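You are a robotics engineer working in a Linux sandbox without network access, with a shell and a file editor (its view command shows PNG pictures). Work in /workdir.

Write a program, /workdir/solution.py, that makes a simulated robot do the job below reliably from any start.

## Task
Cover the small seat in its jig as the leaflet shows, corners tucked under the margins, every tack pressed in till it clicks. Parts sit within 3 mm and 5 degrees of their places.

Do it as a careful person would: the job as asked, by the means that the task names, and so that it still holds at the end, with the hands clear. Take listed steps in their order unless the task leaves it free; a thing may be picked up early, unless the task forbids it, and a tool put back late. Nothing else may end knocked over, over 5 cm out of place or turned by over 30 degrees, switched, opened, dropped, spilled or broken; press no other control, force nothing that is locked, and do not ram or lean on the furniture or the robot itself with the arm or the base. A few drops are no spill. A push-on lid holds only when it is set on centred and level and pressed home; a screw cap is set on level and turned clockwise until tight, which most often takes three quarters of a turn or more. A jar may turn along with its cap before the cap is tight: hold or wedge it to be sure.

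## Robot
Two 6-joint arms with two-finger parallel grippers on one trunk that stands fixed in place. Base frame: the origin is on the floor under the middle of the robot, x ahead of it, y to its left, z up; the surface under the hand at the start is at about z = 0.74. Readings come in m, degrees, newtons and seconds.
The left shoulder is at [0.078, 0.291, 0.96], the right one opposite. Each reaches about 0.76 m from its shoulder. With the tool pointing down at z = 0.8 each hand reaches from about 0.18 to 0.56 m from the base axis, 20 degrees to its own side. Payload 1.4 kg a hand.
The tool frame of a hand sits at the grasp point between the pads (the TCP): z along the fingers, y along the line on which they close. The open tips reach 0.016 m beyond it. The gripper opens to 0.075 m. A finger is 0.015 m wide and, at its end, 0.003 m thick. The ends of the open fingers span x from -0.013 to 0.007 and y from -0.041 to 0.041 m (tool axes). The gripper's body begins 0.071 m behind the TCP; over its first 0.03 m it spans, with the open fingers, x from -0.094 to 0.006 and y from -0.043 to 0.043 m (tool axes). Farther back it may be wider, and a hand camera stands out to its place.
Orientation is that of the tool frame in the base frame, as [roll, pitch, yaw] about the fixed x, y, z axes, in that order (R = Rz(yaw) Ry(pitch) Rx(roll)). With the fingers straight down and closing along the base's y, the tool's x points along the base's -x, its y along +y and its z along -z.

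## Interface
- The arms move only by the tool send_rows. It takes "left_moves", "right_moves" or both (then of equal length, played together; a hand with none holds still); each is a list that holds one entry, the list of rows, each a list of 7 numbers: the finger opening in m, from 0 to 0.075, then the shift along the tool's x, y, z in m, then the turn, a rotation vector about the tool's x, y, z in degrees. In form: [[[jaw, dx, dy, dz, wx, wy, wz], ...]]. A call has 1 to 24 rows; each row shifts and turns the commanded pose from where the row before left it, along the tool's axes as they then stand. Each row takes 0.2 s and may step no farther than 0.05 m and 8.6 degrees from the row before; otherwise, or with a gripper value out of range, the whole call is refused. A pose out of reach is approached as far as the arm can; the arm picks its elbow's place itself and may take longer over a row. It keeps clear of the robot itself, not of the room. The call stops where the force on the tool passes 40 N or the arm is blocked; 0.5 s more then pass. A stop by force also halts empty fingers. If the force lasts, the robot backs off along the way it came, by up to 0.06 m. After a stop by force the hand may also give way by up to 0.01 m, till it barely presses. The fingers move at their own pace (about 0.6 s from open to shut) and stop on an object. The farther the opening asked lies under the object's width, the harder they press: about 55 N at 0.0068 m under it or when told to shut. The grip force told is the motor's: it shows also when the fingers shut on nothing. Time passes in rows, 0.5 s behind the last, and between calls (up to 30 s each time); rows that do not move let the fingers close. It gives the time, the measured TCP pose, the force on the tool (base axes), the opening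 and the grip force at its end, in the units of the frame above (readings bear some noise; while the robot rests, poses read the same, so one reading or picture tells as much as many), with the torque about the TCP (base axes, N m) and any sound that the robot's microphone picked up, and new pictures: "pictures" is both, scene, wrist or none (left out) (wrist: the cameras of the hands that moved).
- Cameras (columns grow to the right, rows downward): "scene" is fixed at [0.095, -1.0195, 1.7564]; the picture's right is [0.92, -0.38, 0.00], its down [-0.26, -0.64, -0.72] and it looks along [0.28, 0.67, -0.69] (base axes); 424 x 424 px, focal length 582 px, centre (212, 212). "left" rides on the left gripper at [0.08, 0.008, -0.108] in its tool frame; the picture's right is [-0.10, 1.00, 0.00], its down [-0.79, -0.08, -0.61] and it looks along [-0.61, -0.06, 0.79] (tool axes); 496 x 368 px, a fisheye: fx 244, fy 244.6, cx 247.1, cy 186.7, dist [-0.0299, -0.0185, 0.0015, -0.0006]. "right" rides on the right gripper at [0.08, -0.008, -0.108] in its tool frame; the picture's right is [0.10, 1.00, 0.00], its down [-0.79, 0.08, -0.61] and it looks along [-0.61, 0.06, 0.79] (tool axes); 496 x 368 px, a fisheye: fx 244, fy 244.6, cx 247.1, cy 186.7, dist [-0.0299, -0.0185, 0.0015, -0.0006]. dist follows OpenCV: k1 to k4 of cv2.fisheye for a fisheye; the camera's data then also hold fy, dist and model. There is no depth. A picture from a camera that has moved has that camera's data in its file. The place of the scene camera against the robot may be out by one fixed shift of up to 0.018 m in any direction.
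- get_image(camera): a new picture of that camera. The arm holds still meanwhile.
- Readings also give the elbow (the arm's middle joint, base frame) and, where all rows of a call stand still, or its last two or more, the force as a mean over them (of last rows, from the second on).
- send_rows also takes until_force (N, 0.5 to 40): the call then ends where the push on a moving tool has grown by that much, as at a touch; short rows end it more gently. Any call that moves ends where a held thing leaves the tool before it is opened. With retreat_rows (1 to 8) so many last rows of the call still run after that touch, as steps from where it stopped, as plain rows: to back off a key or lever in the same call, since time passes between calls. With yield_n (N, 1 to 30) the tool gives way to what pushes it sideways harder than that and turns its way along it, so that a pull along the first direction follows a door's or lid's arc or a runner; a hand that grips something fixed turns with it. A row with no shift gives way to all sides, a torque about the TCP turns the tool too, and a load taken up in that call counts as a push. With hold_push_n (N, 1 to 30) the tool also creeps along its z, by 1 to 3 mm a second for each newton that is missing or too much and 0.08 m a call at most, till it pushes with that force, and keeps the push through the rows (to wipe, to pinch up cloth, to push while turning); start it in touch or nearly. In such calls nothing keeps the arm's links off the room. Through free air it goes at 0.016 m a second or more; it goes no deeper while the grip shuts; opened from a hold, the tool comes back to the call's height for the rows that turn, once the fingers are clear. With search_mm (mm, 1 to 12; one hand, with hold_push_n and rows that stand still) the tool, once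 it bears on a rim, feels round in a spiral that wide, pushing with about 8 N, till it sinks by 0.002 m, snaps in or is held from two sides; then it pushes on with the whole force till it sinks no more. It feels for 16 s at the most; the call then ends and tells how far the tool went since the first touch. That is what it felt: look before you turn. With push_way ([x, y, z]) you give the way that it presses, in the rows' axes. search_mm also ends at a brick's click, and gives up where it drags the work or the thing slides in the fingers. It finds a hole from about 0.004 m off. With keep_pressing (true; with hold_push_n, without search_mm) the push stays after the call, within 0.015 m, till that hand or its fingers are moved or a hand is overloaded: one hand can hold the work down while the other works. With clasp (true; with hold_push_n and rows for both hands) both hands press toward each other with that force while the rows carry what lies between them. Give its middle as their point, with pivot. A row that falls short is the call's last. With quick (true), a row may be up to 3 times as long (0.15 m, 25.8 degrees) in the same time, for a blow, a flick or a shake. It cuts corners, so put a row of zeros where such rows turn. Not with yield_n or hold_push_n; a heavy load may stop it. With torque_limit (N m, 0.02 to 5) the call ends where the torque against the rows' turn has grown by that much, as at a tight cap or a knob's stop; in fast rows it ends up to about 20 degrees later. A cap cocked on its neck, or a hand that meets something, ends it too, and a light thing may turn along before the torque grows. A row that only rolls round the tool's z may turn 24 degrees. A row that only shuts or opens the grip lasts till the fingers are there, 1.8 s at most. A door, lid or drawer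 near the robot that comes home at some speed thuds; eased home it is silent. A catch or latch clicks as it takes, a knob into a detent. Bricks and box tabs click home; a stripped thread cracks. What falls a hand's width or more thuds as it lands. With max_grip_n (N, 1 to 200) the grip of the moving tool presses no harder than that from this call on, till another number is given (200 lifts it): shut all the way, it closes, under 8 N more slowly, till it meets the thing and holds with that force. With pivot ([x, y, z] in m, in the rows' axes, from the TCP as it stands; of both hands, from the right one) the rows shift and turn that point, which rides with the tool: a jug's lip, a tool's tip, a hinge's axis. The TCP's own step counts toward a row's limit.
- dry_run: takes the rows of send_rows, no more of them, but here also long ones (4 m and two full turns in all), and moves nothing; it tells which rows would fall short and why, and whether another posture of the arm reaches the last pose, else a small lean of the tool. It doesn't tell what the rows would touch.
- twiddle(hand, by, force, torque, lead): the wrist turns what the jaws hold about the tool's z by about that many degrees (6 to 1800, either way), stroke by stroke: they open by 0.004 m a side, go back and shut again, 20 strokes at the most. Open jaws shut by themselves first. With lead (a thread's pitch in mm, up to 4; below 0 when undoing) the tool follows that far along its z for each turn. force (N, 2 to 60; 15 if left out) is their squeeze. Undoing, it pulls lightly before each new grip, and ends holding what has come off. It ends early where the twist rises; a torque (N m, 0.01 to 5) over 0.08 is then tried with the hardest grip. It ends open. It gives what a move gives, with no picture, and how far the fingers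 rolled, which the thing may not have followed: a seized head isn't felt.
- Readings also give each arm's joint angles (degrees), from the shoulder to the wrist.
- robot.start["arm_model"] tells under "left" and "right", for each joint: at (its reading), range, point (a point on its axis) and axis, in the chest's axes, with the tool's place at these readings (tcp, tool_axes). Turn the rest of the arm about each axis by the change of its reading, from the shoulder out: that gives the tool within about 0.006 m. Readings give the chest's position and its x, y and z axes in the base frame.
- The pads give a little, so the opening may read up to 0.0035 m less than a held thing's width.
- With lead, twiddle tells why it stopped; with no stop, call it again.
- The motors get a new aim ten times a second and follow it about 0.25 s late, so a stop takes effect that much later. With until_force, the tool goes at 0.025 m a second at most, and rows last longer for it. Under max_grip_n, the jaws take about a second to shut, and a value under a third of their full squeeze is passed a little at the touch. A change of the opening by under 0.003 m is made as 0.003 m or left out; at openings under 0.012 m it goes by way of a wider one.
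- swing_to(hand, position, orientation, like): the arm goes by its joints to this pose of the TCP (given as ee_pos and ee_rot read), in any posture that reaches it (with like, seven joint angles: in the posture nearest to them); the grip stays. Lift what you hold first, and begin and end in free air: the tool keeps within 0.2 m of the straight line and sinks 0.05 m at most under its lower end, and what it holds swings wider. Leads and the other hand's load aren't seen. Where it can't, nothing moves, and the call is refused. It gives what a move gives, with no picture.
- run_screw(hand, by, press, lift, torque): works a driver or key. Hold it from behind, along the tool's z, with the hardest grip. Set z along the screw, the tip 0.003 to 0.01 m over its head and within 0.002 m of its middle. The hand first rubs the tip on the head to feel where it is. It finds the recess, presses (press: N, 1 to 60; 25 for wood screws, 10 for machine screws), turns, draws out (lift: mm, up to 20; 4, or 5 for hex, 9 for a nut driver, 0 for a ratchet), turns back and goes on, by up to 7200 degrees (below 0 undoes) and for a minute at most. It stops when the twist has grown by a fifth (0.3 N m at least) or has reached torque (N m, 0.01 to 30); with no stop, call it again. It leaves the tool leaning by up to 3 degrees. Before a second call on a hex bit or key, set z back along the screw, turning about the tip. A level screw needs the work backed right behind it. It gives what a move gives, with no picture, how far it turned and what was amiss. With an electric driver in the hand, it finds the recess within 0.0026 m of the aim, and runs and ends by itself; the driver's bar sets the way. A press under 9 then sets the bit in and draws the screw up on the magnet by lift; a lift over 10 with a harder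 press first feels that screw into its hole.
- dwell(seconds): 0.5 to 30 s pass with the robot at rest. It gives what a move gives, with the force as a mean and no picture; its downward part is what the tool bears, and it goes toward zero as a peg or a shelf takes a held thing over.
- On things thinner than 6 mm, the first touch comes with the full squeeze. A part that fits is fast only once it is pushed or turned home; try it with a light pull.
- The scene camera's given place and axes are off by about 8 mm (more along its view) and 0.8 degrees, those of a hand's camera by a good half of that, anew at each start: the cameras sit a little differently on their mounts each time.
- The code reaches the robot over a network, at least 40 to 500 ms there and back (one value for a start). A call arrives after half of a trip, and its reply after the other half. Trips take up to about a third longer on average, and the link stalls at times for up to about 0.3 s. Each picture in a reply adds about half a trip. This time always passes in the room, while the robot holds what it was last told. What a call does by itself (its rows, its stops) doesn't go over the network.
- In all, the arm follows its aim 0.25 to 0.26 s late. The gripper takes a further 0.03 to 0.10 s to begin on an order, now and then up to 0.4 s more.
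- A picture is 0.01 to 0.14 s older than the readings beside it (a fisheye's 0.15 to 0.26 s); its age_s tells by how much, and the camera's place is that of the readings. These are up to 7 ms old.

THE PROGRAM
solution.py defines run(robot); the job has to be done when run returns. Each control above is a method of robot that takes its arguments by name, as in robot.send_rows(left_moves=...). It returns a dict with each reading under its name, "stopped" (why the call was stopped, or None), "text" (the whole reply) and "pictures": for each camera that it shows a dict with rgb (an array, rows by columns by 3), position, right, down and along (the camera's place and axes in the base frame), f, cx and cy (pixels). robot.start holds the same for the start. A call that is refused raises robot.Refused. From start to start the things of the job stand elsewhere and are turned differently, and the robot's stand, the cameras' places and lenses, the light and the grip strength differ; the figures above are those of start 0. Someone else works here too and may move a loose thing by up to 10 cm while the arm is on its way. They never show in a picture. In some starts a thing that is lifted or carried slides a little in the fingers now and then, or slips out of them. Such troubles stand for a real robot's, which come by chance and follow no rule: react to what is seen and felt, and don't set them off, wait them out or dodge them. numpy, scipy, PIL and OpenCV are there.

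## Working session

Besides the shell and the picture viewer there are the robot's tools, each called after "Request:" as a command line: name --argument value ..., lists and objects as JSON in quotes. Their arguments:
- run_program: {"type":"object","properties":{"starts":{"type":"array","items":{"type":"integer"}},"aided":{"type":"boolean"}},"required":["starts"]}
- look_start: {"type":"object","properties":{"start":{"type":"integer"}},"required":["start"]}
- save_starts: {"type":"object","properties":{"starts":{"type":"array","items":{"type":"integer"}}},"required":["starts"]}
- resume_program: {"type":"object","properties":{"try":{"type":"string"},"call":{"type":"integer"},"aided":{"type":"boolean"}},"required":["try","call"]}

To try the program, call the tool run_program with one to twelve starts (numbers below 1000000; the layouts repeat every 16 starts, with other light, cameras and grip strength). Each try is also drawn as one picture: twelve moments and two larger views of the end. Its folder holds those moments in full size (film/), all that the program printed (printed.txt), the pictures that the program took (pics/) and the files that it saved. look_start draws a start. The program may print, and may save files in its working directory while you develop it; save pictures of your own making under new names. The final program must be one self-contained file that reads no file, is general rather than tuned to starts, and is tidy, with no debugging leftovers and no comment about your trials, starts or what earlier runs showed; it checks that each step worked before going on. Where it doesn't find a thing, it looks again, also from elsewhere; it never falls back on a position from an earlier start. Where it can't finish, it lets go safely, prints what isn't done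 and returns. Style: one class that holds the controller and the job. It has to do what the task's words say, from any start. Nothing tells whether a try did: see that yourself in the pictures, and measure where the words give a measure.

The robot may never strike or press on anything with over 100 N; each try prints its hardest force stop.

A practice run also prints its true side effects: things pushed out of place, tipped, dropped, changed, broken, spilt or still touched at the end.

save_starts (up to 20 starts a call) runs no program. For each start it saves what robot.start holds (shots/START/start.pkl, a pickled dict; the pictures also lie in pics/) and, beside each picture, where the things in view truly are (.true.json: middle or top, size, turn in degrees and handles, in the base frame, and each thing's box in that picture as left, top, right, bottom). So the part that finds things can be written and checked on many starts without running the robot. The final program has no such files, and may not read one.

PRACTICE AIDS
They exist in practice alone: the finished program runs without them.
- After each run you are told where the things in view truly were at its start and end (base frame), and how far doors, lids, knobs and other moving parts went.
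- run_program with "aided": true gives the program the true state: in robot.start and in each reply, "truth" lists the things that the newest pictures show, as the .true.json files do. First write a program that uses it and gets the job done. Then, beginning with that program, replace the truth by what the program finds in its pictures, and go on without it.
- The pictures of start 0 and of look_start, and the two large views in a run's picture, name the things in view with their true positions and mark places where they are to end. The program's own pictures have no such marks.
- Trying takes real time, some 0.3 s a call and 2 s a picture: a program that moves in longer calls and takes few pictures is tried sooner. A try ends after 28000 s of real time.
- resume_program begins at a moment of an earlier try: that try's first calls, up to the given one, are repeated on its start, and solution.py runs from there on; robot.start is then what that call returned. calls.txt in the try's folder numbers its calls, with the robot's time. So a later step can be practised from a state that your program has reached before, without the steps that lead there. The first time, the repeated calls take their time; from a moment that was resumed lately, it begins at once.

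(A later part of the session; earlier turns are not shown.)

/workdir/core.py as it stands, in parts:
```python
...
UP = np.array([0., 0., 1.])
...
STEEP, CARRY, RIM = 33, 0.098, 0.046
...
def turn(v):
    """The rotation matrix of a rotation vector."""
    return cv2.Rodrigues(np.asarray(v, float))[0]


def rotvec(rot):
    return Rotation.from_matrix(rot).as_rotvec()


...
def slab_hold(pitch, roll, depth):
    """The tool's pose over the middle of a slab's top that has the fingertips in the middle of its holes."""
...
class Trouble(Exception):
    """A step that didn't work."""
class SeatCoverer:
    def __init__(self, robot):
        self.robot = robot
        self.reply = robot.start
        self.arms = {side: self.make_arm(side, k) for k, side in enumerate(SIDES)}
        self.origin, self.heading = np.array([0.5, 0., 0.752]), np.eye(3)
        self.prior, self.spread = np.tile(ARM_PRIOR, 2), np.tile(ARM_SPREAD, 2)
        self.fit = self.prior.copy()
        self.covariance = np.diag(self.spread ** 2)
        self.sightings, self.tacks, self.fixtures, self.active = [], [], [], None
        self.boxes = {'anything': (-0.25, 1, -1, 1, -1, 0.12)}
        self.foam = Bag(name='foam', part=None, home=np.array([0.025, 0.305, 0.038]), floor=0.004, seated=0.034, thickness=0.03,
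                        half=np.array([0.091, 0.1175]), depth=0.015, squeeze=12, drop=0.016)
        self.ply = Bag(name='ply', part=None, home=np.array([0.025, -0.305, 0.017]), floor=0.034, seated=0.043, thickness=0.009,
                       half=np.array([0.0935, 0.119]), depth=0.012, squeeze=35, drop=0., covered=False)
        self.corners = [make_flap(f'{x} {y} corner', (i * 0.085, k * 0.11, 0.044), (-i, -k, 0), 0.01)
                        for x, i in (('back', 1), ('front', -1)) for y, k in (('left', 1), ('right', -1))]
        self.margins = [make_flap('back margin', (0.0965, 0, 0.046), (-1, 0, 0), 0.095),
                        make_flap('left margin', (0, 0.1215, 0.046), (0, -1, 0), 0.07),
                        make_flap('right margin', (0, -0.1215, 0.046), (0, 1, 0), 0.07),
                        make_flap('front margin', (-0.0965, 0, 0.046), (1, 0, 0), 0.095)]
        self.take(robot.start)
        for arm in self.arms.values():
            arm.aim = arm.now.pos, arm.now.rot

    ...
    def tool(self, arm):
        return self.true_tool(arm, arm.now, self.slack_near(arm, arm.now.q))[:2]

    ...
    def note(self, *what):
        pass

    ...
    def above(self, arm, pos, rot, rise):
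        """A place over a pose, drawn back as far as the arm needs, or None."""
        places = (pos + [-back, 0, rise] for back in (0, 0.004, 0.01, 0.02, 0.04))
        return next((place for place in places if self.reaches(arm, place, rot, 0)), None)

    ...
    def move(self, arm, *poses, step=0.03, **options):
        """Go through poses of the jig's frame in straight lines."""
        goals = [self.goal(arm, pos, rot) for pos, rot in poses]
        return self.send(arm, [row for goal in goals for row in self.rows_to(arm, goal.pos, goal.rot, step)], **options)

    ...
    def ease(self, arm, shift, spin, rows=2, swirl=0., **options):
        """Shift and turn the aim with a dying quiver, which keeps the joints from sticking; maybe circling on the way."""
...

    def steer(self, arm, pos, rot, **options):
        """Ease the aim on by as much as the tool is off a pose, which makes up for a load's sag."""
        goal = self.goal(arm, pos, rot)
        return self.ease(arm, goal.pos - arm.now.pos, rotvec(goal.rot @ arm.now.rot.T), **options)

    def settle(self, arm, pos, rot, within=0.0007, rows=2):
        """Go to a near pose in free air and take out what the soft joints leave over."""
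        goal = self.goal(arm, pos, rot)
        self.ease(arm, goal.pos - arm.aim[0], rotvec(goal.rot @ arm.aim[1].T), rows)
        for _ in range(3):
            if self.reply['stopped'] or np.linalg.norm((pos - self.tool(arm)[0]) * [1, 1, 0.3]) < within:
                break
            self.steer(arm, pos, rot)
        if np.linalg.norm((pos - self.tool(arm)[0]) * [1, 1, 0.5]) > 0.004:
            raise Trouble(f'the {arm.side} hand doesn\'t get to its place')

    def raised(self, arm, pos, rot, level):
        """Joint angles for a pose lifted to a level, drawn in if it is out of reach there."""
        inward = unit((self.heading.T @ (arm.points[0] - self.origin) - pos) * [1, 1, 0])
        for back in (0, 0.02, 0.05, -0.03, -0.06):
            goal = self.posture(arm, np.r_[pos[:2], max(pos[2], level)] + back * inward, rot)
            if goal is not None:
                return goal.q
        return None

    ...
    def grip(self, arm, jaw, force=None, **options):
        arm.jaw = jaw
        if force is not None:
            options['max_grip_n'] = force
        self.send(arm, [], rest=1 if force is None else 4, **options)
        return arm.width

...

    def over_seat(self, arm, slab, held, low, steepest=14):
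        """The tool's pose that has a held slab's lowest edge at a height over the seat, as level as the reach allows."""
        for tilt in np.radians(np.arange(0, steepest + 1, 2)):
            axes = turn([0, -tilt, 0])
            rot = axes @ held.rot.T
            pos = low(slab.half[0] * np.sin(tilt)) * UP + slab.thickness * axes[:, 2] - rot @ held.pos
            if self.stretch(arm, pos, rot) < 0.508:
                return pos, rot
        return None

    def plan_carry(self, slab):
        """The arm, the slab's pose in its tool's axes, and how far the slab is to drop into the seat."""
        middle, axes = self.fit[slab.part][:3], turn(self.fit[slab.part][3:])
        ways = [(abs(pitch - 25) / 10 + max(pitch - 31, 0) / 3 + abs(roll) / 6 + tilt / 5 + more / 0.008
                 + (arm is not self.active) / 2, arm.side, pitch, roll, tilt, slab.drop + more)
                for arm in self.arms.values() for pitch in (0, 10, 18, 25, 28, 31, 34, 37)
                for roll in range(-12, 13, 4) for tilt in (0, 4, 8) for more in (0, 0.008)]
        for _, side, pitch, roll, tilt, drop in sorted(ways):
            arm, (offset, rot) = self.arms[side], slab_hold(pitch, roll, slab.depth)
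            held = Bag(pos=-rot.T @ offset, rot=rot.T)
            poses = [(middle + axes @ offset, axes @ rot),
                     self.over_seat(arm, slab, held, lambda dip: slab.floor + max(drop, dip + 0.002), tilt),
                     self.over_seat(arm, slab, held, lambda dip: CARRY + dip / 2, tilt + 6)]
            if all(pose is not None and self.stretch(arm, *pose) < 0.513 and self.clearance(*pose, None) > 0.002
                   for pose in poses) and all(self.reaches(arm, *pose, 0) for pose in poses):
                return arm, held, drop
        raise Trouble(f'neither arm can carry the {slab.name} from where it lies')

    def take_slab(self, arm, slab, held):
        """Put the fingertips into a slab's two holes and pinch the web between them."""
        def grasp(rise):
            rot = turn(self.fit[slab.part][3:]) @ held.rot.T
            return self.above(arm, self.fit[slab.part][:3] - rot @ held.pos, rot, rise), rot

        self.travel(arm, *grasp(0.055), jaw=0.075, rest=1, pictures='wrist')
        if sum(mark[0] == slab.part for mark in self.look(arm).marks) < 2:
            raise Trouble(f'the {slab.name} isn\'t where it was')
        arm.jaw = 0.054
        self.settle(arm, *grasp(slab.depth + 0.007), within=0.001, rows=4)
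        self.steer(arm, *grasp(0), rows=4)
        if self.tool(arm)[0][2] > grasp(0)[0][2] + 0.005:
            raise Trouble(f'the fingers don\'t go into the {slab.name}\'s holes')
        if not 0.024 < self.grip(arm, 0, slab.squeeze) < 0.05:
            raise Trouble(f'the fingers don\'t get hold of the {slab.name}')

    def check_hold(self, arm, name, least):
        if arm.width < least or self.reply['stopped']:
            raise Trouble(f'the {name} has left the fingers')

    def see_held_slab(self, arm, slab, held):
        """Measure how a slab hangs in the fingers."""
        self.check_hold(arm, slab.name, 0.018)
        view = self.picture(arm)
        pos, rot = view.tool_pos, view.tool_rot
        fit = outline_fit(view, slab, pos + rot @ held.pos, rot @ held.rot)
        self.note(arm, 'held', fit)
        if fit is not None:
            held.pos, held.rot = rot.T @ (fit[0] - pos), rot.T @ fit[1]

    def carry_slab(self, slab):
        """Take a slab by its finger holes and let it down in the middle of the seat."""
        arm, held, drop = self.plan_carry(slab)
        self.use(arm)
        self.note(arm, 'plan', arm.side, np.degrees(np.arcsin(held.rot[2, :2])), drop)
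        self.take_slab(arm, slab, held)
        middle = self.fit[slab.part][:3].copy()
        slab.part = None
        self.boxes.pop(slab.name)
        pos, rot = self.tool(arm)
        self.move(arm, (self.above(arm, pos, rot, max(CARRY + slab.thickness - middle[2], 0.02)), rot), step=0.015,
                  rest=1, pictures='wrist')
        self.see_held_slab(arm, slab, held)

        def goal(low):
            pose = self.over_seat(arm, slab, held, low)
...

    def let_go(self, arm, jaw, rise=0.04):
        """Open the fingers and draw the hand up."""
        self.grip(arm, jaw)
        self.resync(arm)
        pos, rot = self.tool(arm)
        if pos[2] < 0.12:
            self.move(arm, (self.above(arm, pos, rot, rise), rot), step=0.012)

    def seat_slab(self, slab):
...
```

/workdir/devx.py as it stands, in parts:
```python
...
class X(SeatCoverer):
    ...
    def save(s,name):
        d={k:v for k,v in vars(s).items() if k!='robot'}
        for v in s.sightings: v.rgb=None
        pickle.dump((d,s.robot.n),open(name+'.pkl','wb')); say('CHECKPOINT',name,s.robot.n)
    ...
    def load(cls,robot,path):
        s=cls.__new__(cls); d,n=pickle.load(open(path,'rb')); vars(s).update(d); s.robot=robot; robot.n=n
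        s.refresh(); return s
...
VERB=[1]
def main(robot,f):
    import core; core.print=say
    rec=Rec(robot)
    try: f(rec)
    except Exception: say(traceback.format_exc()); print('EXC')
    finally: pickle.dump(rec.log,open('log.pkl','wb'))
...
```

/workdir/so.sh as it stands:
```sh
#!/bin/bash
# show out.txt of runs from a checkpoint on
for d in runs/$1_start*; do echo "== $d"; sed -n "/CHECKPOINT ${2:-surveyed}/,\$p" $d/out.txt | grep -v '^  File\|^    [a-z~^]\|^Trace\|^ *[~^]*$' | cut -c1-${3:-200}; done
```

```bash
cd /workdir; ./so.sh 019 surveyed 210 | sed 's/drilled s/ply/; s/firm foam/foam/' | awk '/^==/{n=0} {n++} n<34'
```

```text
== runs/019_start1
CHECKPOINT surveyed 24
#24 found [ 0.0249  0.3053  0.0379  0.0001 -0.     -0.0008] t 76.2 p [-29.7  40.6 143.1] lag [0.1 0.9 2.7] F [-1.4075  1.0904  0.2   ] w 0.0749 0.0
      truth [('foam', [25.0, 305.0, 23.0], -90.0, 0), ('ply', [25.0, -305.0, 13.0], -90.0, 0)] {}
#24 plan left [31.  0.] 0.016 t 76.2 p [-29.7  40.6 143.1] lag [0.1 0.9 2.7] F [-1.4075  1.0904  0.2   ] w 0.0749 0.0
#29 held [ 21.2 305.8 121.6] [-0.   1.3 -0.5] t 90.8 p [ 17.7 305.6 121.8] lag [-2.6 -0.1 -7.6] F [ 0.9945 -0.4135 -1.    ] w 0.0317 8.4
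      truth [('foam', [22.0, 305.0, 106.0], -90.0, 1), ('ply', [25.0, -305.0, 13.0], -90.0, 0)] {}
#30 held [ -5.   -0.1 131.9] [ 0.2 -5.7  0.1] t 94.5 p [ -8.2  -0.6 131.3] lag [-2.  -0.9 -0.9] F [ 5.0522 -3.5687  0.    ] w 0.0317 8.5
      truth [('foam', [-3.0, 0.0, 115.0], -90.0, 6), ('ply', [25.0, -305.0, 13.0], -90.0, 0)] {}
#31 held [ -2.    0.5 117.4] [ 0.3 -3.9  0.1] t 97.1 p [ -5.9   0.3 117.8] lag [-2.   0.8 -5.9] F [-0.1041 -0.2986 -1.2   ] w 0.0317 8.2
      truth [('foam', [-2.0, 0.0, 102.0], -90.0, 4), ('ply', [25.0, -305.0, 13.0], -90.0, 0)] {}
#32 held [ 1.6  0.7 86.1] [ 0.3 -1.1 -0.3] t 100.6 p [-5.8  0.  85.7] lag [-2.8  1.  -6.9] F [ 0.1054  0.3986 -0.2   ] w 0.0317 8.7
      truth [('foam', [-2.0, 0.0, 70.0], -90.0, 2), ('ply', [25.0, -305.0, 13.0], -90.0, 0)] {}
#33 held [-3.5 -0.4 83.5] [ 0.1 -0.4  0.5] t 103.2 p [-8.7 -1.5 82.9] lag [-4.1  0.3 -6.8] F [-5.9412  4.3808 -1.1   ] w 0.0317 7.9
      truth [('foam', [-4.0, 0.0, 67.0], -89.0, 1), ('ply', [25.0, -305.0, 13.0], -90.0, 0)] {'front margin': -36.3}
#34 held [-0.5  0.5 88.4] [-0.2 -1.6 -0.5] t 105.9 p [-4.6 -0.1 88.5] lag [-2.2  1.5 -3.6] F [-1.0864  1.0148  0.2   ] w 0.0317 8.2
      truth [('foam', [0.0, 0.0, 73.0], -90.0, 3), ('ply', [25.0, -305.0, 13.0], -90.0, 0)] {'front margin': -36.5}
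#36 down  t 113.8 p [-4.5 -1.9 47.4] lag [-2.   0.6 -4.2] F [ 0.2932 -0.504  -0.9   ] w 0.0286 9.4
      truth [('foam', [0.0, -2.0, 30.0], -90.0, 5), ('ply', [25.0, -305.0, 13.0], -90.0, 0)] {'front margin': -36.5, 'back margin': -36.1, 'right margin': -40.8}
#41 found [ 0.001  -0.001   0.0331 -0.0001 -0.      0.0046] t 128.3 p [-34.4  -9.4 134.1] lag [0.2 0.7 2.3] F [-1.5134 -0.9796  0.    ] w 0.0749 0.1
      truth [('foam', [1.0, -1.0, 19.0], -90.0, 0), ('ply', [25.0, -305.0, 13.0], -90.0, 0)] {'front margin': -36.5, 'right margin': -40.8, 'back margin': -36.1}
CHECKPOINT foam 41
#41 found [ 0.0251 -0.305   0.0169 -0.0014  0.0013 -0.0003] t 128.3 p [-34.4  -9.4 134.1] lag [0.2 0.7 2.3] F [-1.5134 -0.9796  0.    ] w 0.0749 0.1
      truth [('foam', [1.0, -1.0, 19.0], -90.0, 0), ('ply', [25.0, -305.0, 13.0], -90.0, 0)] {'front margin': -36.5, 'right margin': -40.8, 'back margin': -36.1}
#41 plan right [25.  0.] 0.0 t 128.3 p [-34.4  -9.4 134.1] lag [0.2 0.7 2.3] F [-1.5134 -0.9796  0.    ] w 0.0749 0.1
#46 held [  18.5 -306.3   94.1] [ 0.   2.5 -0.2] t 143.0 p [  13.4 -306.1   98.6] lag [ -6.8  -0.2 -12.3] F [-4.8996  0.0663 -3.6   ] w 0.0288 31.7
      truth [('foam', [1.0, -1.0, 19.0], -90.0, 0), ('ply', [18.0, -306.0, 90.0], -90.0, 2)] {'right margin': -40.8, 'back margin': -36.2, 'front margin': -36.5}
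#47 held [ -4.9  -3.6 101.1] [-0.7 -0.3  0.1] t 146.7 p [-10.4  -3.3 106. ] lag [-5.3 -2.5 -6.7] F [ 4.3253  1.8416 -1.3   ] w 0.0286 31.7
      truth [('foam', [1.0, -1.0, 19.0], -90.0, 0), ('ply', [-5.0, -4.0, 96.0], -90.0, 1)] {'front margin': -36.5, 'back margin': -36.2, 'right margin': -40.8}
#48 held [-0.8 -1.5 95.2] [-0.3 -1.7 -0.1] t 149.4 p [ -6.3  -1.2 100. ] lag [ -5.9  -3.9 -12. ] F [-0.7175 -1.2904 -3.    ] w 0.0286 31.9
      truth [('foam', [1.0, -1.0, 19.0], -90.0, 0), ('ply', [-1.0, -1.0, 91.0], -90.0, 2)] {'front margin': -36.5, 'back margin': -36.2, 'right margin': -40.8}
#49 held [-0.8  0.9 62.3] [-0.3  0.1  0.2] t 152.8 p [-6.7  0.9 67. ] lag [ -6.9  -4.  -12. ] F [-6.8495 -3.6076 -2.9   ] w 0.0286 30.7
      truth [('foam', [1.0, -1.0, 19.0], -90.0, 0), ('ply', [-2.0, 2.0, 58.0], -90.0, 0)] {'front margin': -36.5, 'back margin': -36.2, 'right margin': -40.8}
== runs/019_start3
CHECKPOINT surveyed 25
#25 found [0.0254 0.3052 0.0379 0.0002 0.     0.0002] t 75.0 p [-30.2  40.6 144.5] lag [-0.   1.   3.9] F [-0.0139  1.1999 -0.3   ] w 0.075 0.0
      truth [('foam', [25.0, 305.0, 23.0], -90.0, 0), ('ply', [25.0, -305.0, 13.0], -90.0, 0)] {}
#25 plan left [28.     -3.5312] 0.016 t 75.0 p [-30.2  40.6 144.5] lag [-0.   1.   3.9] F [-0.0139  1.1999 -0.3   ] w 0.075 0.0
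#30 held [ 20.1 307.4 117.5] [ 0.5 -1.4 -0.8] t 89.7 p [ 16.  306.7 120.6] lag [-3.9  0.5 -7.3] F [ 1.4011 -0.497  -0.3   ] w 0.0295 8.9
      truth [('foam', [21.0, 305.0, 106.0], -90.0, 1), ('ply', [25.0, -305.0, 13.0], -90.0, 0)] {}
the foam hangs askew; looking again
#32 found [ 0.0231  0.3058  0.038   0.     -0.     -0.005 ] t 94.5 p [ 25.1 300.7 115.8] lag [-1.   1.9 -0.8] F [-4.2037  1.6909 -1.2   ] w 0.075 0.0
      truth [('foam', [21.0, 306.0, 23.0], -90.0, 0), ('ply', [25.0, -305.0, 13.0], -90.0, 0)] {}
#32 plan left [28.     -3.5312] 0.016 t 94.5 p [ 25.1 300.7 115.8] lag [-1.   1.9 -0.8] F [-4.2037  1.6909 -1.2   ] w 0.075 0.0
#37 held [ 18.  307.8 120.1] [ 0.5 -1.8 -0.6] t 109.8 p [ 13.6 307.2 123.7] lag [-2.7 -0.9 -4.2] F [ 4.2019 -0.8909 -0.5   ] w 0.0295 9.6
      truth [('foam', [19.0, 307.0, 107.0], -90.0, 1), ('ply', [25.0, -305.0, 13.0], -90.0, 0)] {}
the foam hangs askew; looking again
#39 found [ 0.0192  0.3087  0.038  -0.     -0.      0.0011] t 114.6 p [ 23.5 301.1 118. ] lag [-0.5  2.4  1.2] F [-3.5011  0.4924 -0.4   ] w 0.075 0.0
      truth [('foam', [18.0, 308.0, 23.0], -90.0, 0), ('ply', [25.0, -305.0, 13.0], -90.0, 0)] {}
#39 plan left [28.     -3.5312] 0.016 t 114.6 p [ 23.5 301.1 118. ] lag [-0.5  2.4  1.2] F [-3.5011  0.4924 -0.4   ] w 0.075 0.0
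#44 held [ 14.1 310.  121.9] [ 0.1  0.5 -0.2] t 130.2 p [  9.6 310.4 124.1] lag [-3.7  0.7 -5.9] F [-0.4996 -0.2011 -0.3   ] w 0.0301 9.7
      truth [('foam', [15.0, 310.0, 107.0], -90.0, 1), ('ply', [25.0, -305.0, 13.0], -90.0, 0)] {}
the foam hangs askew; looking again
#46 found [0.0151 0.3105 0.038  0.     0.     0.0037] t 134.9 p [ 20.9 304.2 118.3] lag [0.5 1.9 1. ] F [1.2991 0.4028 0.    ] w 0.075 0.0
      truth [('foam', [14.0, 310.0, 23.0], -90.0, 0), ('ply', [25.0, -305.0, 13.0], -90.0, 0)] {}
#46 plan left [28.     -3.5312] 0.016 t 134.9 p [ 20.9 304.2 118.3] lag [0.5 1.9 1. ] F [1.2991 0.4028 0.    ] w 0.075 0.0
#52 held [  9.  311.3 121.6] [ 0.1  0.8 -0. ] t 152.2 p [  5.9 311.6 122.9] lag [-4.2  0.7 -7. ] F [ 0.5987  0.6013 -0.9   ] w 0.0307 8.8
      truth [('foam', [11.0, 311.0, 105.0], -90.0, 1), ('ply', [25.0, -305.0, 13.0], -90.0, 0)] {}
the foam hangs askew; looking again
#54 found [0.0112 0.312  0.038  0.     0.     0.0041] t 156.6 p [ 17.  304.2 118.9] lag [0.2 0.7 1.6] F [-1.7011  0.4963 -0.4   ] w 0.0747 0.0
      truth [('foam', [11.0, 311.0, 23.0], -90.0, 0), ('ply', [25.0, -305.0, 13.0], -90.0, 0)] {}
#54 plan left [28.     -3.5312] 0.016 t 156.6 p [ 17.  304.2 118.9] lag [0.2 0.7 1.6] F [-1.7011  0.4963 -0.4   ] w 0.0747 0.0
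#61 held [  6.8 312.5 121.7] [ 0.1  0.8 -0.1] t 176.8 p [  2.6 312.8 123. ] lag [-3.3  1.5 -6.1] F [ 0.6996  0.2015 -1.6   ] w 0.031 9.5
      truth [('foam', [8.0, 311.0, 106.0], -90.0, 1), ('ply', [25.0, -305.0, 13.0], -90.0, 0)] {}
the foam hangs askew; looking again
#63 found [0.0077 0.3117 0.038  0.     0.     0.0063] t 181.2 p [ 13.3 305.4 119.8] lag [-0.3  1.   2.5] F [-2.4006  0.2948  0.3   ] w 0.075 0.0
== runs/019_start4
CHECKPOINT surveyed 24
#24 found [0.0248 0.3053 0.0379 0.0001 0.     0.0003] t 79.5 p [-31.4  40.6 141.3] lag [-0.8  1.1  1.4] F [-2.1985  1.7851 -0.8   ] w 0.0751 0.0
      truth [('foam', [25.0, 305.0, 23.0], -90.0, 0), ('ply', [25.0, -305.0, 13.0], -90.0, 0)] {}
#26 plan right [37.     9.558] 0.016 t 87.0 p [-239.3 -325.5  249.4] lag [ 0.5 -0.3  1.3] F [-0.3999  0.0106 -0.1   ] w 0.0751 0.0
the foam has left the fingers; looking again
#37 found [ 0.0335  0.3023  0.038   0.     -0.     -0.0763] t 123.2 p [ -6.6 294.3 117.4] lag [-1.2 -0.  -0.4] F [-0.4158 -0.5892 -0.1   ] w 0.0751 0.0
      truth [('foam', [34.0, 301.0, 23.0], -94.0, 0), ('ply', [25.0, -305.0, 13.0], -90.0, 0)] {}
#37 plan left [37.    -9.558] 0.016 t 123.2 p [ -6.6 294.3 117.4] lag [-1.2 -0.  -0.4] F [-0.4158 -0.5892 -0.1   ] w 0.0751 0.0
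the foam has left the fingers; looking again
#46 found [ 0.0338  0.3011  0.038   0.     -0.     -0.0366] t 146.8 p [ 24.6 299.1 120. ] lag [0.6 1.  2.2] F [-1.886   0.5503 -0.6   ] w 0.0751 0.1
      truth [('foam', [34.0, 302.0, 23.0], -92.0, 0), ('ply', [25.0, -305.0, 13.0], -90.0, 0)] {}
#46 plan left [37.    -9.558] 0.016 t 146.8 p [ 24.6 299.1 120. ] lag [0.6 1.  2.2] F [-1.886   0.5503 -0.6   ] w 0.0751 0.1
the foam has left the fingers; looking again
#56 found [ 0.0344  0.2994  0.038  -0.      0.     -0.0115] t 174.3 p [ 24.1 297.3 121. ] lag [0.7 1.  3.3] F [ 1.4782 -0.8396  0.6   ] w 0.0751 0.1
      truth [('foam', [35.0, 300.0, 23.0], -91.0, 0), ('ply', [25.0, -305.0, 13.0], -90.0, 0)] {}
#57 plan right [37.     9.558] 0.016 t 179.5 p [-282.9 -322.3  245.7] lag [-0.1  0.7 -1.8] F [0.  0.  0.7] w 0.053 0.0
the foam has left the fingers; looking again
#67 found [ 0.0774  0.2991  0.0375 -0.0007  0.     -0.0644] t 212.6 p [  0.1 293.8 118.7] lag [1.6 0.5 0.9] F [-0.8572  1.6233 -0.4   ] w 0.0751 0.1
      truth [('foam', [78.0, 298.0, 23.0], -94.0, 0), ('ply', [25.0, -305.0, 13.0], -90.0, 0)] {}
#67 plan left [37.    -9.558] 0.016 t 212.6 p [  0.1 293.8 118.7] lag [1.6 0.5 0.9] F [-0.8572  1.6233 -0.4   ] w 0.0751 0.1
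the foam has left the fingers; looking again
#76 found [ 0.0776  0.2971  0.0375 -0.0002  0.     -0.0342] t 234.9 p [ 42.  302.8 133.5] lag [ 0.9 -0.5  2.9] F [-0.8917  0.3238  0.3   ] w 0.0748 0.1
      truth [('foam', [78.0, 297.0, 23.0], -92.0, 0), ('ply', [25.0, -305.0, 13.0], -90.0, 0)] {}
#76 plan left [37.    -9.558] 0.016 t 234.9 p [ 42.  302.8 133.5] lag [ 0.9 -0.5  2.9] F [-0.8917  0.3238  0.3   ] w 0.0748 0.1
the foam has left the fingers; looking again
#87 found [0.0773 0.2961 0.0377 0.     0.     0.014 ] t 262.5 p [ 40.  305.4 132. ] lag [0.5 1.2 1.4] F [-0.9811  0.7263 -0.5   ] w 0.0751 0.1
      truth [('foam', [78.0, 296.0, 23.0], -89.0, 0), ('ply', [25.0, -305.0, 13.0], -90.0, 0)] {}
#87 plan left [37.    -9.558] 0.016 t 262.5 p [ 40.  305.4 132. ] lag [0.5 1.2 1.4] F [-0.9811  0.7263 -0.5   ] w 0.0751 0.1
the foam has left the fingers; looking again
#95 found [ 0.0762  0.2978  0.0375 -0.0002 -0.      0.0538] t 282.1 p [ 42.3 303.7 132.8] lag [1.1 2.1 2.1] F [-0.9731  1.0262 -0.8   ] w 0.0748 0.0
      truth [('foam', [77.0, 298.0, 23.0], -87.0, 0), ('ply', [25.0, -305.0, 13.0], -90.0, 0)] {}
#95 plan left [37.    -9.558] 0.016 t 282.1 p [ 42.3 303.7 132.8] lag [1.1 2.1 2.1] F [-0.9731  1.0262 -0.8   ] w 0.0748 0.0
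```

```bash
cd /workdir; python3 - <<'E'
s=open('core.py').read()
s=s.replace("low, steepest=14):","low, steepest=20):")
s=s.replace("""        ways = [(abs(pitch - 25) / 10 + max(pitch - 31, 0) / 3 + abs(roll) / 6 + tilt / 5 + more / 0.008
                 + (arm is not self.active) / 2, arm.side, pitch, roll, tilt, slab.drop + more)
                for arm in self.arms.values() for pitch in (0, 10, 18, 25, 28, 31, 34, 37)
                for roll in range(-12, 13, 4) for tilt in (0, 4, 8) for more in (0, 0.008)]
        for _, side, pitch, roll, tilt, drop in sorted(ways):
            arm, (offset, rot) = self.arms[side], slab_hold(pitch, roll, slab.depth)
""","""        ways = [(abs(pitch - 25) / 7 + abs(roll) / 5 + tilt / 4 + more / 0.008 + (arm is not self.active) / 2,
                 arm.side, pitch, roll, tilt, slab.drop + more)
                for arm in self.arms.values() for pitch in (0, 10, 18, 25, 28, 31, 34, 37, 40, 43, 46)
                for roll in range(-8, 9, 4) for tilt in (0, 4, 8) for more in (0, 0.008)]
        for _, side, pitch, roll, tilt, drop in sorted(ways):
            arm, (offset, rot) = self.arms[side], slab_hold(pitch, roll, np.interp(pitch, (25, 43), (0.013, 0.009)))
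""").replace("CARRY + dip / 2, tilt + 6)]","CARRY + dip / 2, tilt + 4)]")
s=s.replace("grasp(slab.depth + 0.007)","grasp(0.019)").replace(" depth=0.015,","").replace(" depth=0.012,","")
s=s.replace("""        if fit is not None:
            held.pos, held.rot = rot.T @ (fit[0] - pos), rot.T @ fit[1]
""","""        if fit is not None:
            shift, spin = rot.T @ (fit[0] - pos) - held.pos, rotvec(rot.T @ fit[1] @ held.rot.T)
            trust = 1 if np.linalg.norm(shift) > 0.003 else 0.6
            held.pos, held.rot = held.pos + trust * shift, turn(trust * spin) @ held.rot
""")
a=s.index("        middle = self.fit[slab.part][:3].copy()\n        slab.part = None"); b=s.index("    def let_go(")
s=s[:a]+'''        rise = max(CARRY + slab.thickness - self.fit[slab.part][2], 0.02)
        slab.part = None
        self.boxes.pop(slab.name)
        pos, rot = self.tool(arm)
        lifted = self.above(arm, pos, rot, rise), rot
        self.move(arm, lifted, step=0.015, rest=1, pictures='wrist')
        self.see_held_slab(arm, slab, held)
        if self.over_seat(arm, slab, held, lambda dip: CARRY + dip / 2, 14) is None:
            self.move(arm, (pos + 0.005 * UP, rot), step=0.015)
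            raise Trouble(f'the {slab.name} hangs askew')

        def goal(low):
            return self.over_seat(arm, slab, held, low) or (None, None)

        self.move(arm, goal(lambda dip: CARRY + dip / 2), step=0.025, rest=1, pictures='wrist')
        self.see_held_slab(arm, slab, held)
        self.steer(arm, *goal(lambda dip: CARRY - 0.01 + dip / 2), pictures='wrist')
        self.see_held_slab(arm, slab, held)
        self.close_in(arm, *goal(lambda dip: RIM + 0.008 + dip), rows=6)
        self.check_hold(arm, slab.name, 0.015)
        self.note(arm, 'entry', goal(lambda dip: RIM + 0.008 + dip)[0])
        self.steer(arm, *goal(lambda dip: slab.floor + max(drop, dip + 0.002) - 0.002), rows=12, swirl=0.0012,
                   pictures='wrist')
        self.note(arm, 'down')

'''+s[b:]
s=s.replace("self.check_hold(arm, slab.name, 0.018)","self.check_hold(arm, slab.name, 0.015)").replace("0.024 < self.grip(arm, 0, slab.squeeze)","0.018 < self.grip(arm, 0, slab.squeeze)")
a=s.index("    def settle(self, arm"); b=s.index("    def raised(self")
s=s[:a]+'''    def close_in(self, arm, pos, rot, within=0.0008, rows=2):
        """Steer till the tool is at a pose; the height matters least."""
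        for attempt in range(4):
            if self.reply['stopped'] or np.linalg.norm((pos - self.tool(arm)[0]) * [1, 1, 0.3]) < within:
                break
            self.steer(arm, pos, rot, gain=0.7 if attempt else 1, rows=2 if attempt else rows)

    def settle(self, arm, pos, rot, within=0.0007, rows=2):
        """Go to a near pose in free air and take out what the soft joints leave over."""
        goal = self.goal(arm, pos, rot)
        self.ease(arm, goal.pos - arm.aim[0], rotvec(goal.rot @ arm.aim[1].T), rows)
        self.close_in(arm, pos, rot, within)
        if np.linalg.norm((pos - self.tool(arm)[0]) * [1, 1, 0.5]) > 0.004:
            raise Trouble(f'the {arm.side} hand doesn\\'t get to its place')

'''+s[b:]
s=s.replace("def steer(self, arm, pos, rot, **options):","def steer(self, arm, pos, rot, gain=1., **options):").replace("return self.ease(arm, goal.pos - arm.now.pos, rotvec(goal.rot @ arm.now.rot.T), **options)","return self.ease(arm, gain * (goal.pos - arm.now.pos), gain * rotvec(goal.rot @ arm.now.rot.T), **options)")
open('core.py','w').write(s)
E
cat > solution.py <<'E'
import sys; sys.path.insert(0,'/workdir')
from devx import *
def job(r):
    k=3 if abs(r.start['time_s']-75)<1 else 4
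    s=X.load(r,f'/workdir/runs/019_start{k}/surveyed.pkl'); VERB[0]=0
    s.seat_slab(s.foam); s.foam.part=None; s.save('foam')
    s.seat_slab(s.ply); s.save('ply')
def run(robot): main(robot,job)
E
cat > o.sh <<'E'
#!/bin/bash
# show out.txt of a run
for d in runs/$1*; do echo "== $d"; cat $d/out.txt | grep -v '^  File\|^    [a-z~^]\|^Trace\|^ *[~^]*$' | sed 's/drilled s/ply/; s/firm foam/foam/; s/\.0,/,/g; s/\.0\]/]/g; s/  */ /g' | cut -c1-${2:-200} | sed -n "${3:-1,400}p"; done
E
chmod +x o.sh
```

```text
(no output)
```

Request:
resume_program --try "019_start3" --call 25 --aided true

```text
start 3: the program ran to its end; ended at 218 s after 53 calls; force stops 0; side effects: none; picture: runs/020_start3/film.png
truly, at the start (base frame, m): firm foam slab middle [0.535, 0.175, 0.775], turned -90.0 degrees; drilled seat ply middle [0.535, -0.435, 0.765], turned -90.0 degrees; press tack middle [0.33, -0.166, 0.76], turned 52.0 degrees; press tack middle [0.374, -0.131, 0.76], turned -82.0 degrees; press tack middle [0.285, 0.162, 0.748], turned -13.0 degrees; press tack middle [0.285, 0.109, 0.748], turned -24.0 degrees; press tack middle [0.355, 0.33, 0.751], turned 99.0 degrees; press tack middle [0.367, -0.309, 0.76], turned -89.0 degrees; press tack middle [0.279, -0.404, 0.751], turned -179.0 degrees; press tack middle [0.366, -0.599, 0.748], turned -126.0 degrees; press tack middle [0.382, -0.561, 0.76], turned -53.0 degrees; press tack middle [0.324, -0.459, 0.76], turned -16.0 degrees; front right linen corner middle [0.418, -0.247, 0.811], turned to -35.1 degrees (shut -60.0, open 93.0); front linen margin middle [0.403, -0.13, 0.812], turned to -35.1 degrees (shut -60.0, open 93.0); front left linen corner middle [0.418, -0.013, 0.811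], turned to -35.1 degrees (shut -60.0, open 93.0); right linen margin middle [0.51, -0.261, 0.812], turned to -35.1 degrees (shut -60.0, open 93.0)
truly, at the end (base frame, m): firm foam slab middle [0.512, -0.129, 0.771], turned -90.0 degrees; drilled seat ply middle [0.512, -0.13, 0.79], turned -90.0 degrees; press tack middle [0.333, -0.169, 0.76], turned -34.0 degrees; press tack middle [0.378, -0.13, 0.76], turned 5.0 degrees; press tack middle [0.285, 0.109, 0.748], turned -24.0 degrees; press tack middle [0.355, 0.33, 0.751], turned 99.0 degrees; press tack middle [0.371, -0.309, 0.76], turned -3.0 degrees; press tack middle [0.279, -0.404, 0.751], turned -179.0 degrees; press tack middle [0.366, -0.599, 0.748], turned -126.0 degrees; press tack middle [0.385, -0.559, 0.76], turned 34.0 degrees; press tack middle [0.323, -0.462, 0.76], turned -102.0 degrees; sewn linen cover middle [0.511, -0.13, 0.774], turned -90.0 degrees; back linen margin middle [0.621, -0.13, 0.809], turned to -49.8 degrees (shut -60.0, open 93.0); front linen margin middle [0.405, -0.13, 0.812], turned to -35.4 degrees (shut -60.0, open 93.0); left linen margin middle [0.511, 0.002, 0.812], turned to -35.2 degrees (shut -60.0, open 93.0); covering jig middle [0.48, -0.13, 0.753], turned -90.0 degrees
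truly, parts that move: front right linen corner turns from -60 (shut) to 93 (open) degrees: -35.1 at the start, -35.2 to -35.1 on the way, -35.2 at the end; front linen margin turns from -60 (shut) to 93 (open) degrees: -35.1 at the start, -35.4 to -35.1 on the way, -35.4 at the end; front left linen corner turns from -60 (shut) to 93 (open) degrees: -35.1 at the start, -35.2 to -35.1 on the way, -35.2 at the end; right linen margin turns from -60 (shut) to 93 (open) degrees: -35.1 at the start, -35.2 to -35.1 on the way, -35.2 at the end; back right linen corner turns from -60 (shut) to 93 (open) degrees: -35.1 at the start, -60 to -35.1 on the way, -60 at the end; yellow air stapler magazine slide slides from 0 (shut) to 110 (open) mm: 0 at the start, 0 to 0 on the way, 0 at the end; yellow air stapler trigger turns from 0 (shut) to 14 (open) degrees: -0 at the start, -0 to -0 on the way, -0 at the end; left linen margin turns from -60 (shut) to 93 (open) degrees: -35.1 at the start, -35.2 to -35.1 on the way, -35.2 at the end
```

Request:
resume_program --try "019_start4" --call 24 --aided true

```text
start 4: the program ran to its end; ended at 652 s after 202 calls; force stops 0; side effects: none; picture: runs/021_start4/film.png
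truly, at the start (base frame, m): firm foam slab middle [0.535, 0.125, 0.775], turned -90.0 degrees; drilled seat ply middle [0.535, -0.485, 0.765], turned -90.0 degrees; press tack middle [0.32, -0.176, 0.76], turned -106.0 degrees; press tack middle [0.399, 0.132, 0.76], turned -9.0 degrees; press tack middle [0.289, 0.084, 0.75], turned -172.0 degrees; press tack middle [0.408, 0.06, 0.76], turned 91.0 degrees; press tack middle [0.325, 0.142, 0.76], turned 0.0 degrees; press tack middle [0.306, -0.581, 0.76], turned -5.0 degrees; press tack middle [0.398, -0.58, 0.76], turned 86.0 degrees; press tack middle [0.288, -0.302, 0.748], turned -103.0 degrees; press tack middle [0.285, -0.495, 0.751], turned 137.0 degrees; press tack middle [0.369, -0.322, 0.76], turned -56.0 degrees; front left linen corner middle [0.418, -0.063, 0.811], turned to -35.1 degrees (shut -60.0, open 93.0); left linen margin middle [0.51, -0.049, 0.812], turned to -35.1 degrees (shut -60.0, open 93.0); front right linen corner middle [0.418, -0.297, 0.811], turned to -35.1 degrees (shut -60.0, open 93.0); front linen margin middle [0.403, -0.18, 0.812], turned to -35.1 degrees (shut -60.0, open 93.0)
truly, at the end (base frame, m): firm foam slab middle [0.509, -0.177, 0.771], turned -90.0 degrees; drilled seat ply middle [0.51, -0.178, 0.797], turned -90.0 degrees; press tack middle [0.324, -0.177, 0.76], turned -19.0 degrees; press tack middle [0.4, 0.135, 0.76], turned 78.0 degrees; press tack middle [0.289, 0.086, 0.748], turned 117.0 degrees; press tack middle [0.412, 0.06, 0.76], turned 4.0 degrees; press tack middle [0.325, 0.145, 0.76], turned 87.0 degrees; press tack middle [0.401, -0.58, 0.76], turned 0.0 degrees; press tack middle [0.288, -0.302, 0.748], turned -103.0 degrees;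 press tack middle [0.372, -0.32, 0.76], turned 31.0 degrees; sewn linen cover middle [0.51, -0.179, 0.774], turned -90.0 degrees; covering jig middle [0.48, -0.18, 0.753], turned -90.0 degrees; front linen margin middle [0.402, -0.179, 0.811], turned to -43.3 degrees (shut -60.0, open 93.0); right linen margin middle [0.51, -0.283, 0.797], turned to 93.0 degrees (shut -60.0, open 93.0); back linen margin middle [0.621, -0.179, 0.807], turned to -60.0 degrees (shut -60.0, open 93.0); left linen margin middle [0.51, -0.046, 0.811], turned to -39.4 degrees (shut -60.0, open 93.0)
truly, parts that move: front left linen corner turns from -60 (shut) to 93 (open) degrees: -35.1 at the start, -35.2 to -35.1 on the way, -35.2 at the end; left linen margin turns from -60 (shut) to 93 (open) degrees: -35.1 at the start, -39.4 to -35.1 on the way, -39.4 at the end; front right linen corner turns from -60 (shut) to 93 (open) degrees: -35.1 at the start, -36 to -35.1 on the way, -36 at the end; front linen margin turns from -60 (shut) to 93 (open) degrees: -35.1 at the start, -43.3 to -35.1 on the way, -43.3 at the end; yellow air stapler magazine slide slides from 0 (shut) to 110 (open) mm: 0 at the start, 0 to 0 on the way, 0 at the end; right linen margin turns from -60 (shut) to 93 (open) degrees: -35.1 at the start, -35.4 to 93 on the way, 93 at the end; yellow air stapler trigger turns from 0 (shut) to 14 (open) degrees: -0 at the start, -0 to -0 on the way, -0 at the end; back right linen corner turns from -60 (shut) to 93 (open) degrees: -35.1 at the start, -59.9 to -35.1 on the way, -59.9 at the end
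EXC
```

```bash
cd /workdir; ./o.sh 02 200 1,45
```

```text
== runs/020_start3
#25 found [0.0254 0.3052 0.0379 0.0002 0. 0.0002] t 75.0 p [-30.2 40.6 144.5] lag [-0. 1. 3.9] F [-0.0139 1.1999 -0.3 ] w 0.075 0.0
 truth [('foam', [25, 305, 23], -90, 0), ('ply', [25, -305, 13], -90, 0)] {}
#25 plan left [43. 0.] 0.016 t 75.0 p [-30.2 40.6 144.5] lag [-0. 1. 3.9] F [-0.0139 1.1999 -0.3 ] w 0.075 0.0
the foam has left the fingers; looking again
#33 found [ 0.0257 0.3084 0.038 0. -0. -0.0018] t 95.7 p [ 14.8 300.4 120.6] lag [-0.4 -1.1 2.4] F [-2.2009 0.3952 -0.2 ] w 0.075 0.0
 truth [('foam', [25, 308, 23], -90, 0), ('ply', [25, -305, 13], -90, 0)] {}
#33 plan left [43. 0.] 0.016 t 95.7 p [ 14.8 300.4 120.6] lag [-0.4 -1.1 2.4] F [-2.2009 0.3952 -0.2 ] w 0.075 0.0
the foam has left the fingers; looking again
#43 found [ 0.0247 0.3099 0.038 0. -0. -0.0138] t 120.3 p [ 14.4 301. 119.7] lag [ 0.2 -0.2 1.5] F [-1.7998 -0.1039 0.1 ] w 0.075 0.1
 truth [('foam', [24, 309, 23], -91, 0), ('ply', [25, -305, 13], -90, 0)] {}
#43 plan left [43. 0.] 0.016 t 120.3 p [ 14.4 301. 119.7] lag [ 0.2 -0.2 1.5] F [-1.7998 -0.1039 0.1 ] w 0.075 0.1
#48 held [ 18.5 312.3 124.4] [ 1.6 2.4 -0.7] t 134.7 p [ 16.1 310.8 126.8] lag [-2.3 1.1 -7.7] F [ 0.5004 -0.1989 -0.9 ] w 0.0295 9.8
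 truth [('foam', [23, 310, 105], -91, 1), ('ply', [25, -305, 13], -90, 0)] {}
#49 held [ 0.7 2.4 123.8] [-0.2 -2. 0. ] t 138.2 p [ -4.4 1.7 128.2] lag [-1.9 1.9 -3.8] F [-1.8071 3.2961 -1.5 ] w 0.0295 9.5
 truth [('foam', [2, 1, 107], -90, 2), ('ply', [25, -305, 13], -90, 0)] {}
#50 held [ -0.8 -2.1 122.1] [-0.6 -4.7 -0.1] t 140.8 p [ -6.8 -2.4 126.8] lag [-1.3 0.3 -2.3] F [ 3.7119 -5.492 0.2 ] w 0.0295 10.1
 truth [('foam', [0, -4, 105], -90, 5), ('ply', [25, -305, 13], -90, 0)] {}
#54 entry [-0.0066 -0.0005 0.0919] t 151.6 p [-7.6 -1. 91.4] lag [-2.6 1.9 -7.6] F [-3.4121 5.5926 -0.2 ] w 0.0295 9.6
#55 down t 154.9 p [-2.8 -2.8 72.8] lag [0. 0. 0.] F [-1.7019 0.8963 -1.8 ] w 0.022 7.7 heard: thud stopped in row 11 (left hand): the held thing left the tool; the commanded pose is now the measured 
 truth [('foam', [4, -1, 41], -91, 13), ('ply', [25, -305, 13], -90, 0)] {'back margin': -46.4}
#60 found [ 0.0024 0.0007 0.0332 -0.0003 -0. 0.0054] t 169.2 p [ 4.1 11.7 120.6] lag [-0.1 4.2 4.1] F [-2.0998 -0.1045 0. ] w 0.075 0.0
 truth [('foam', [2, 0, 19], -90, 0), ('ply', [25, -305, 13], -90, 0)] {'back margin': -46.7}
CHECKPOINT foam 60
#60 found [ 0.0251 -0.3051 0.0169 -0.0012 0.0022 -0.0002] t 169.2 p [ 4.1 11.7 120.6] lag [-0.1 4.2 4.1] F [-2.0998 -0.1045 0. ] w 0.075 0.0
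 truth [('foam', [2, 0, 19], -90, 0), ('ply', [25, -305, 13], -90, 0)] {'back margin': -46.7}
#60 plan right [25. 0.] 0.0 t 169.2 p [ 4.1 11.7 120.6] lag [-0.1 4.2 4.1] F [-2.0998 -0.1045 0. ] w 0.075 0.0
#66 held [ 17.3 -302.6 94.1] [0.8 2.3 0.2] t 186.7 p [ 12.8 -302.5 98.2] lag [ -6.7 3.8 -13.5] F [ 0.3006 -0.2994 -3.2 ] w 0.0285 33.3
 truth [('foam', [2, 0, 19], -90, 0), ('ply', [17, -303, 88], -90, 2)] {'back right corner': -60.0}
#67 held [ -7.6 0.6 100. ] [-0. 1.6 0.2] t 190.2 p [-12.3 0.8 104.9] lag [-7.3 1.3 -5.8] F [-0.8987 -0.6019 -2.7 ] w 0.0285 32.8
 truth [('foam', [2, 0, 19], -90, 0), ('ply', [-8, 1, 96], -90, 1)] {'back margin': -46.7}
#68 held [-0. 1.2 95. ] [-0.2 0.4 0.1] t 192.7 p [-4.9 1.4 99.8] lag [-6.8 1.2 -7.3] F [ 1. 0.0022 -1.4 ] w 0.0285 32.8
 truth [('foam', [2, 0, 19], -90, 0), ('ply', [0, 1, 90], -90, 0)] {'back margin': -46.7}
#70 entry [-0.0049 0.0002 0.0676] t 198.5 p [-5.6 0.4 68.5] lag [-8.5 0.6 -7.8] F [-0.6006 0.2987 -1.6 ] w 0.0285 32.6
#71 down t 203.0 p [-3.8 0.4 48.3] lag [-7.4 0.8 -7.1] F [-0.3994 -0.3009 -2.8 ] w 0.0285 32.6
 truth [('foam', [2, 1, 19], -90, 0), ('ply', [2, 0, 39], -90, 0)] {'back margin': -49.8}
#74 found [ 0.0093 0.0034 0.05 0.0108 -0.0218 0.0041] t 209.2 p [ 2.7 16.9 128.8] lag [-1.5 2.9 1.8] F [-4.0959 -1.9089 -0.8 ] w 0.0744 0.0
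 truth [('foam', [2, 1, 19], -90, 0), ('ply', [2, 0, 38], -90, 0)] {'back margin': -49.8}
#74 plan right [25. 0.] 0.0 t 209.2 p [ 2.7 16.9 128.8] lag [-1.5 2.9 1.8] F [-4.0959 -1.9089 -0.8 ] w 0.0744 0.0
the ply isn't where it was; looking again
#78 found [ 0.001 -0.0004 0.0429 -0. 0.0026 0.0019] t 217.7 p [ 3.6 14.9 139.2] lag [-0.4 3.5 4.5] F [-1.4974 -1.2032 0.7 ] w 0.0747 0.1
 truth [('foam', [2, 1, 19], -90, 0), ('ply', [2, 0, 38], -90, 0)] {'back margin': -49.8}
CHECKPOINT ply 78
== runs/021_start4
#24 found [0.0248 0.3053 0.0379 0.0001 0. 0.0003] t 79.5 p [-31.4 40.6 141.3] lag [-0.8 1.1 1.4] F [-2.1985 1.7851 -0.8 ] w 0.0751 0.0
 truth [('foam', [25, 305, 23], -90, 0), ('ply', [25, -305, 13], -90, 0)] {}
#26 plan right [43. 2.9243] 0.016 t 86.7 p [-239.3 -325.7 249.5] lag [ 0.5 -0.5 1.4] F [-0.3999 0.0106 -0.7 ] w 0.0751 0.1
the foam has left the fingers; looking again
#38 found [0.0285 0.2999 0.038 0.0001 0. 0.0016] t 123.6 p [ -1.7 295.2 117.8] lag [-2.7 0.9 -0.1] F [-1.726 -0.9545 0.6 ] w 0.0751 0.0
 truth [('foam', [29, 299, 23], -90, 0), ('ply', [25, -305, 13], -90, 0)] {}
#39 plan right [46. 0.] 0.016 t 128.8 p [-282.1 -323.5 246.1] lag [ 0.7 -0.6 -1.5] F [-0.1973 0.1053 0.4 ] w 0.053 0.0
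the foam has left the fingers; looking again
#54 found [0.0292 0.2935 0.038 0. 0. 0.0125] t 171.5 p [ 7.4 290.3 116.4] lag [ 0.9 1.6 -1.5] F [-0.8183 -0.6785 0.8 ] w 0.0751 0.1
 truth [('foam', [29, 293, 23], -89, 0), ('ply', [25, -305, 13], -90, 0)] {}
#55 plan right [46. 0.] 0.016 t 176.7 p [-281.2 -324.2 248. ] lag [ 1.6 -1.2 0.4] F [ 0.3813 -0.7104 0.3 ] w 0.0534 0.0
the foam has left the fingers; looking again
#67 found [0.0297 0.2881 0.038 0. 0. 0.0154] t 212.9 p [ 12.2 287.8 114.8] lag [ 1.6 1.8 -3. ] F [-0.0133 -0.4998 0.2 ] w 0.0751 0.0
 truth [('foam', [30, 287, 23], -89, 0), ('ply', [25, -305, 13], -90, 0)] {}
#68 plan right [43. 0.] 0.016 t 218.1 p [-279.8 -324.1 247.2] lag [ 2.6 -1.5 -0.3] F [ 0.3972 -0.1106 0.7 ] w 0.053 0.0
the foam has left the fingers; looking again
#82 found [0.032 0.2825 0.0382 0.0004 0. 0.0352] t 260.2 p [ 8.8 282. 114.7] lag [ 3.1 4.5 -3. ] F [ 4.2347 -2.5134 1.1 ] w 0.0751 0.1
 truth [('foam', [32, 281, 23], -88, 0), ('ply', [25, -305, 13], -90, 0)] {}
#83 plan right [43. 0.] 0.016 t 265.4 p [-282.2 -323.6 245.8] lag [ 0.9 -0.4 -1.7] F [0.2079 0.2946 1.5 ] w 0.0534 0.0
#91 held [ 1.4 278.3 131.9] [0.3 2.7 3.6] t 291.0 p [ 4.9 278. 134.1] lag [-4.2 -3.7 -4.7] F [ 0.1 -0.0027 -1.5 ] w 0.0184 8.3
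 truth [('foam', [13, 277, 107], -87, 1), ('ply', [25, -305, 13], -90, 0)] {}
#92 held [ -1.6 0.8 125.5] [0.2 0.9 2. ] t 294.5 p [ 5.6 0.3 125.2] lag [ 2.6 -1. -5.2] F [ 1.3181 0.6652 -0.1 ] w 0.0173 8.1
 truth [('foam', [14, -2, 100], -89, 4), ('ply', [25, -305, 13], -90, 0)] {}
#93 held None t 297.2 p [ 6.3 -3.7 118.4] lag [ 1.2 -1.9 -4.6] F [-0.5838 0.6157 -0.5 ] w 0.0173 7.9
 truth [('foam', [15, -5, 93], -91, 5), ('ply', [25, -305, 13], -90, 0)] {}
#95 entry [ 0.0071 -0.0008 0.0838] t 303.5 p [ 7.2 -0.3 83.8] lag [ 2.8 -0.9 -3.8] F [-0.7157 -0.5812 -0.6 ] w 0.0173 7.5
#96 down t 308.1 p [13.3 5.5 68.6] lag [ 9.6 5.2 16.9] F [-8.0105 -0.2873 7. ] w 0.0184 14.2
 truth [('foam', [24, 5, 45], -92, 17), ('ply', [25, -305, 12], -90, 0)] {'back margin': -60.0}
#99 found [ 0.0183 0.0022 0.0594 -0.0015 -0.2443 0.0026] t 314.5 p [ 7.4 10.9 114.3] lag [-1.4 -0.7 -3.9] F [-1.3075 -0.2654 -1.3 ] w 0.0751 0.0
 truth [('foam', [22, 1, 46], -90, 17), ('ply', [25, -305, 13], -90, 0)] {'back margin': -60.0}
#99 plan right [25. 0.] 0.016 t 314.5 p [ 7.4 10.9 114.3] lag [-1.4 -0.7 -3.9] F [-1.3075 -0.2654 -1.3 ] w 0.0751 0.0
#106 held [ 11.7 2. 116.2] [ -0.3 -15.5 0.2] t 334.7 p [ 7.7 1.4 118.8] lag [ -4.5 -1.9 -11.3] F [-0.5945 0.2159 -1. ] w 0.0292 12.4
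 truth [('foam', [17, 2, 102], -90, 15), ('ply', [25, -305, 13], -90, 0)] {'back margin': -60.0}
#107 held [ -4. -0.8 121.2] [-0.2 1.1 0.2] t 336.2 p [ -8.1 -1.6 125.5] lag [-3.9 -1.8 -5.6] F [-4.1278 -0.9907 -1. ] w 0.0292 12.5
 truth [('foam', [-3, -3, 107], -90, 0), ('ply', [25, -305, 13], -90, 0)] {'back margin': -60.0}
#108 held [ 2.1 -0.1 116.2] [ 0.1 -0.4 -0.2] t 338.9 p [ -2.6 -1. 120.5] lag [-2.3 -1.6 -6.9] F [ 0.8157 0.5785 -0.3 ] w 0.0292 12.4
 truth [('foam', [3, -2, 102], -91, 1), ('ply', [25, -305, 13], -90, 0)] {'back margin': -60.0}
#109 entry [-0.0045 -0.0008 0.0882] t 342.4 p [-4.2 -0.2 89.5] lag [-2.4 0.1 -5.6] F [ 4.6117 0.3776 -0.9 ] w 0.0292 12.4
#110 down t 347.0 p [-6.5 -1.1 51. ] lag [-3.9 -1.8 -6.8] F [-1.1129 -0.4706 -0.5 ] w 0.0289 12.0
 truth [('foam', [-2, -3, 32], -90, 0), ('ply', [25, -305, 13], -90, 0)] {'front margin': -37.4, 'back margin': -60.0}
#113 found [ 0.0003 0.0011 0.0323 -0.0001 -0. 0.0054] t 353.1 p [ 2.8 5.6 113.9] lag [-1. -1.8 -3.7] F [ 0.3759 -0.9103 -0.7 ] w 0.0751 0.0
 truth [('foam', [-1, 0, 19], -90, 0), ('ply', [25, -305, 13], -90, 0)] {'front margin': -37.6, 'back margin': -59.9}
CHECKPOINT foam 113
#113 found [ 0.0251 -0.305 0.0171 -0.0029 0.001 -0.0001] t 353.1 p [ 2.8 5.6 113.9] lag [-1. -1.8 -3.7] F [ 0.3759 -0.9103 -0.7 ] w 0.0751 0.0
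 truth [('foam', [-1, 0, 19], -90, 0), ('ply', [25, -305, 13], -90, 0)] {'front margin': -37.6, 'back margin': -59.9}
```

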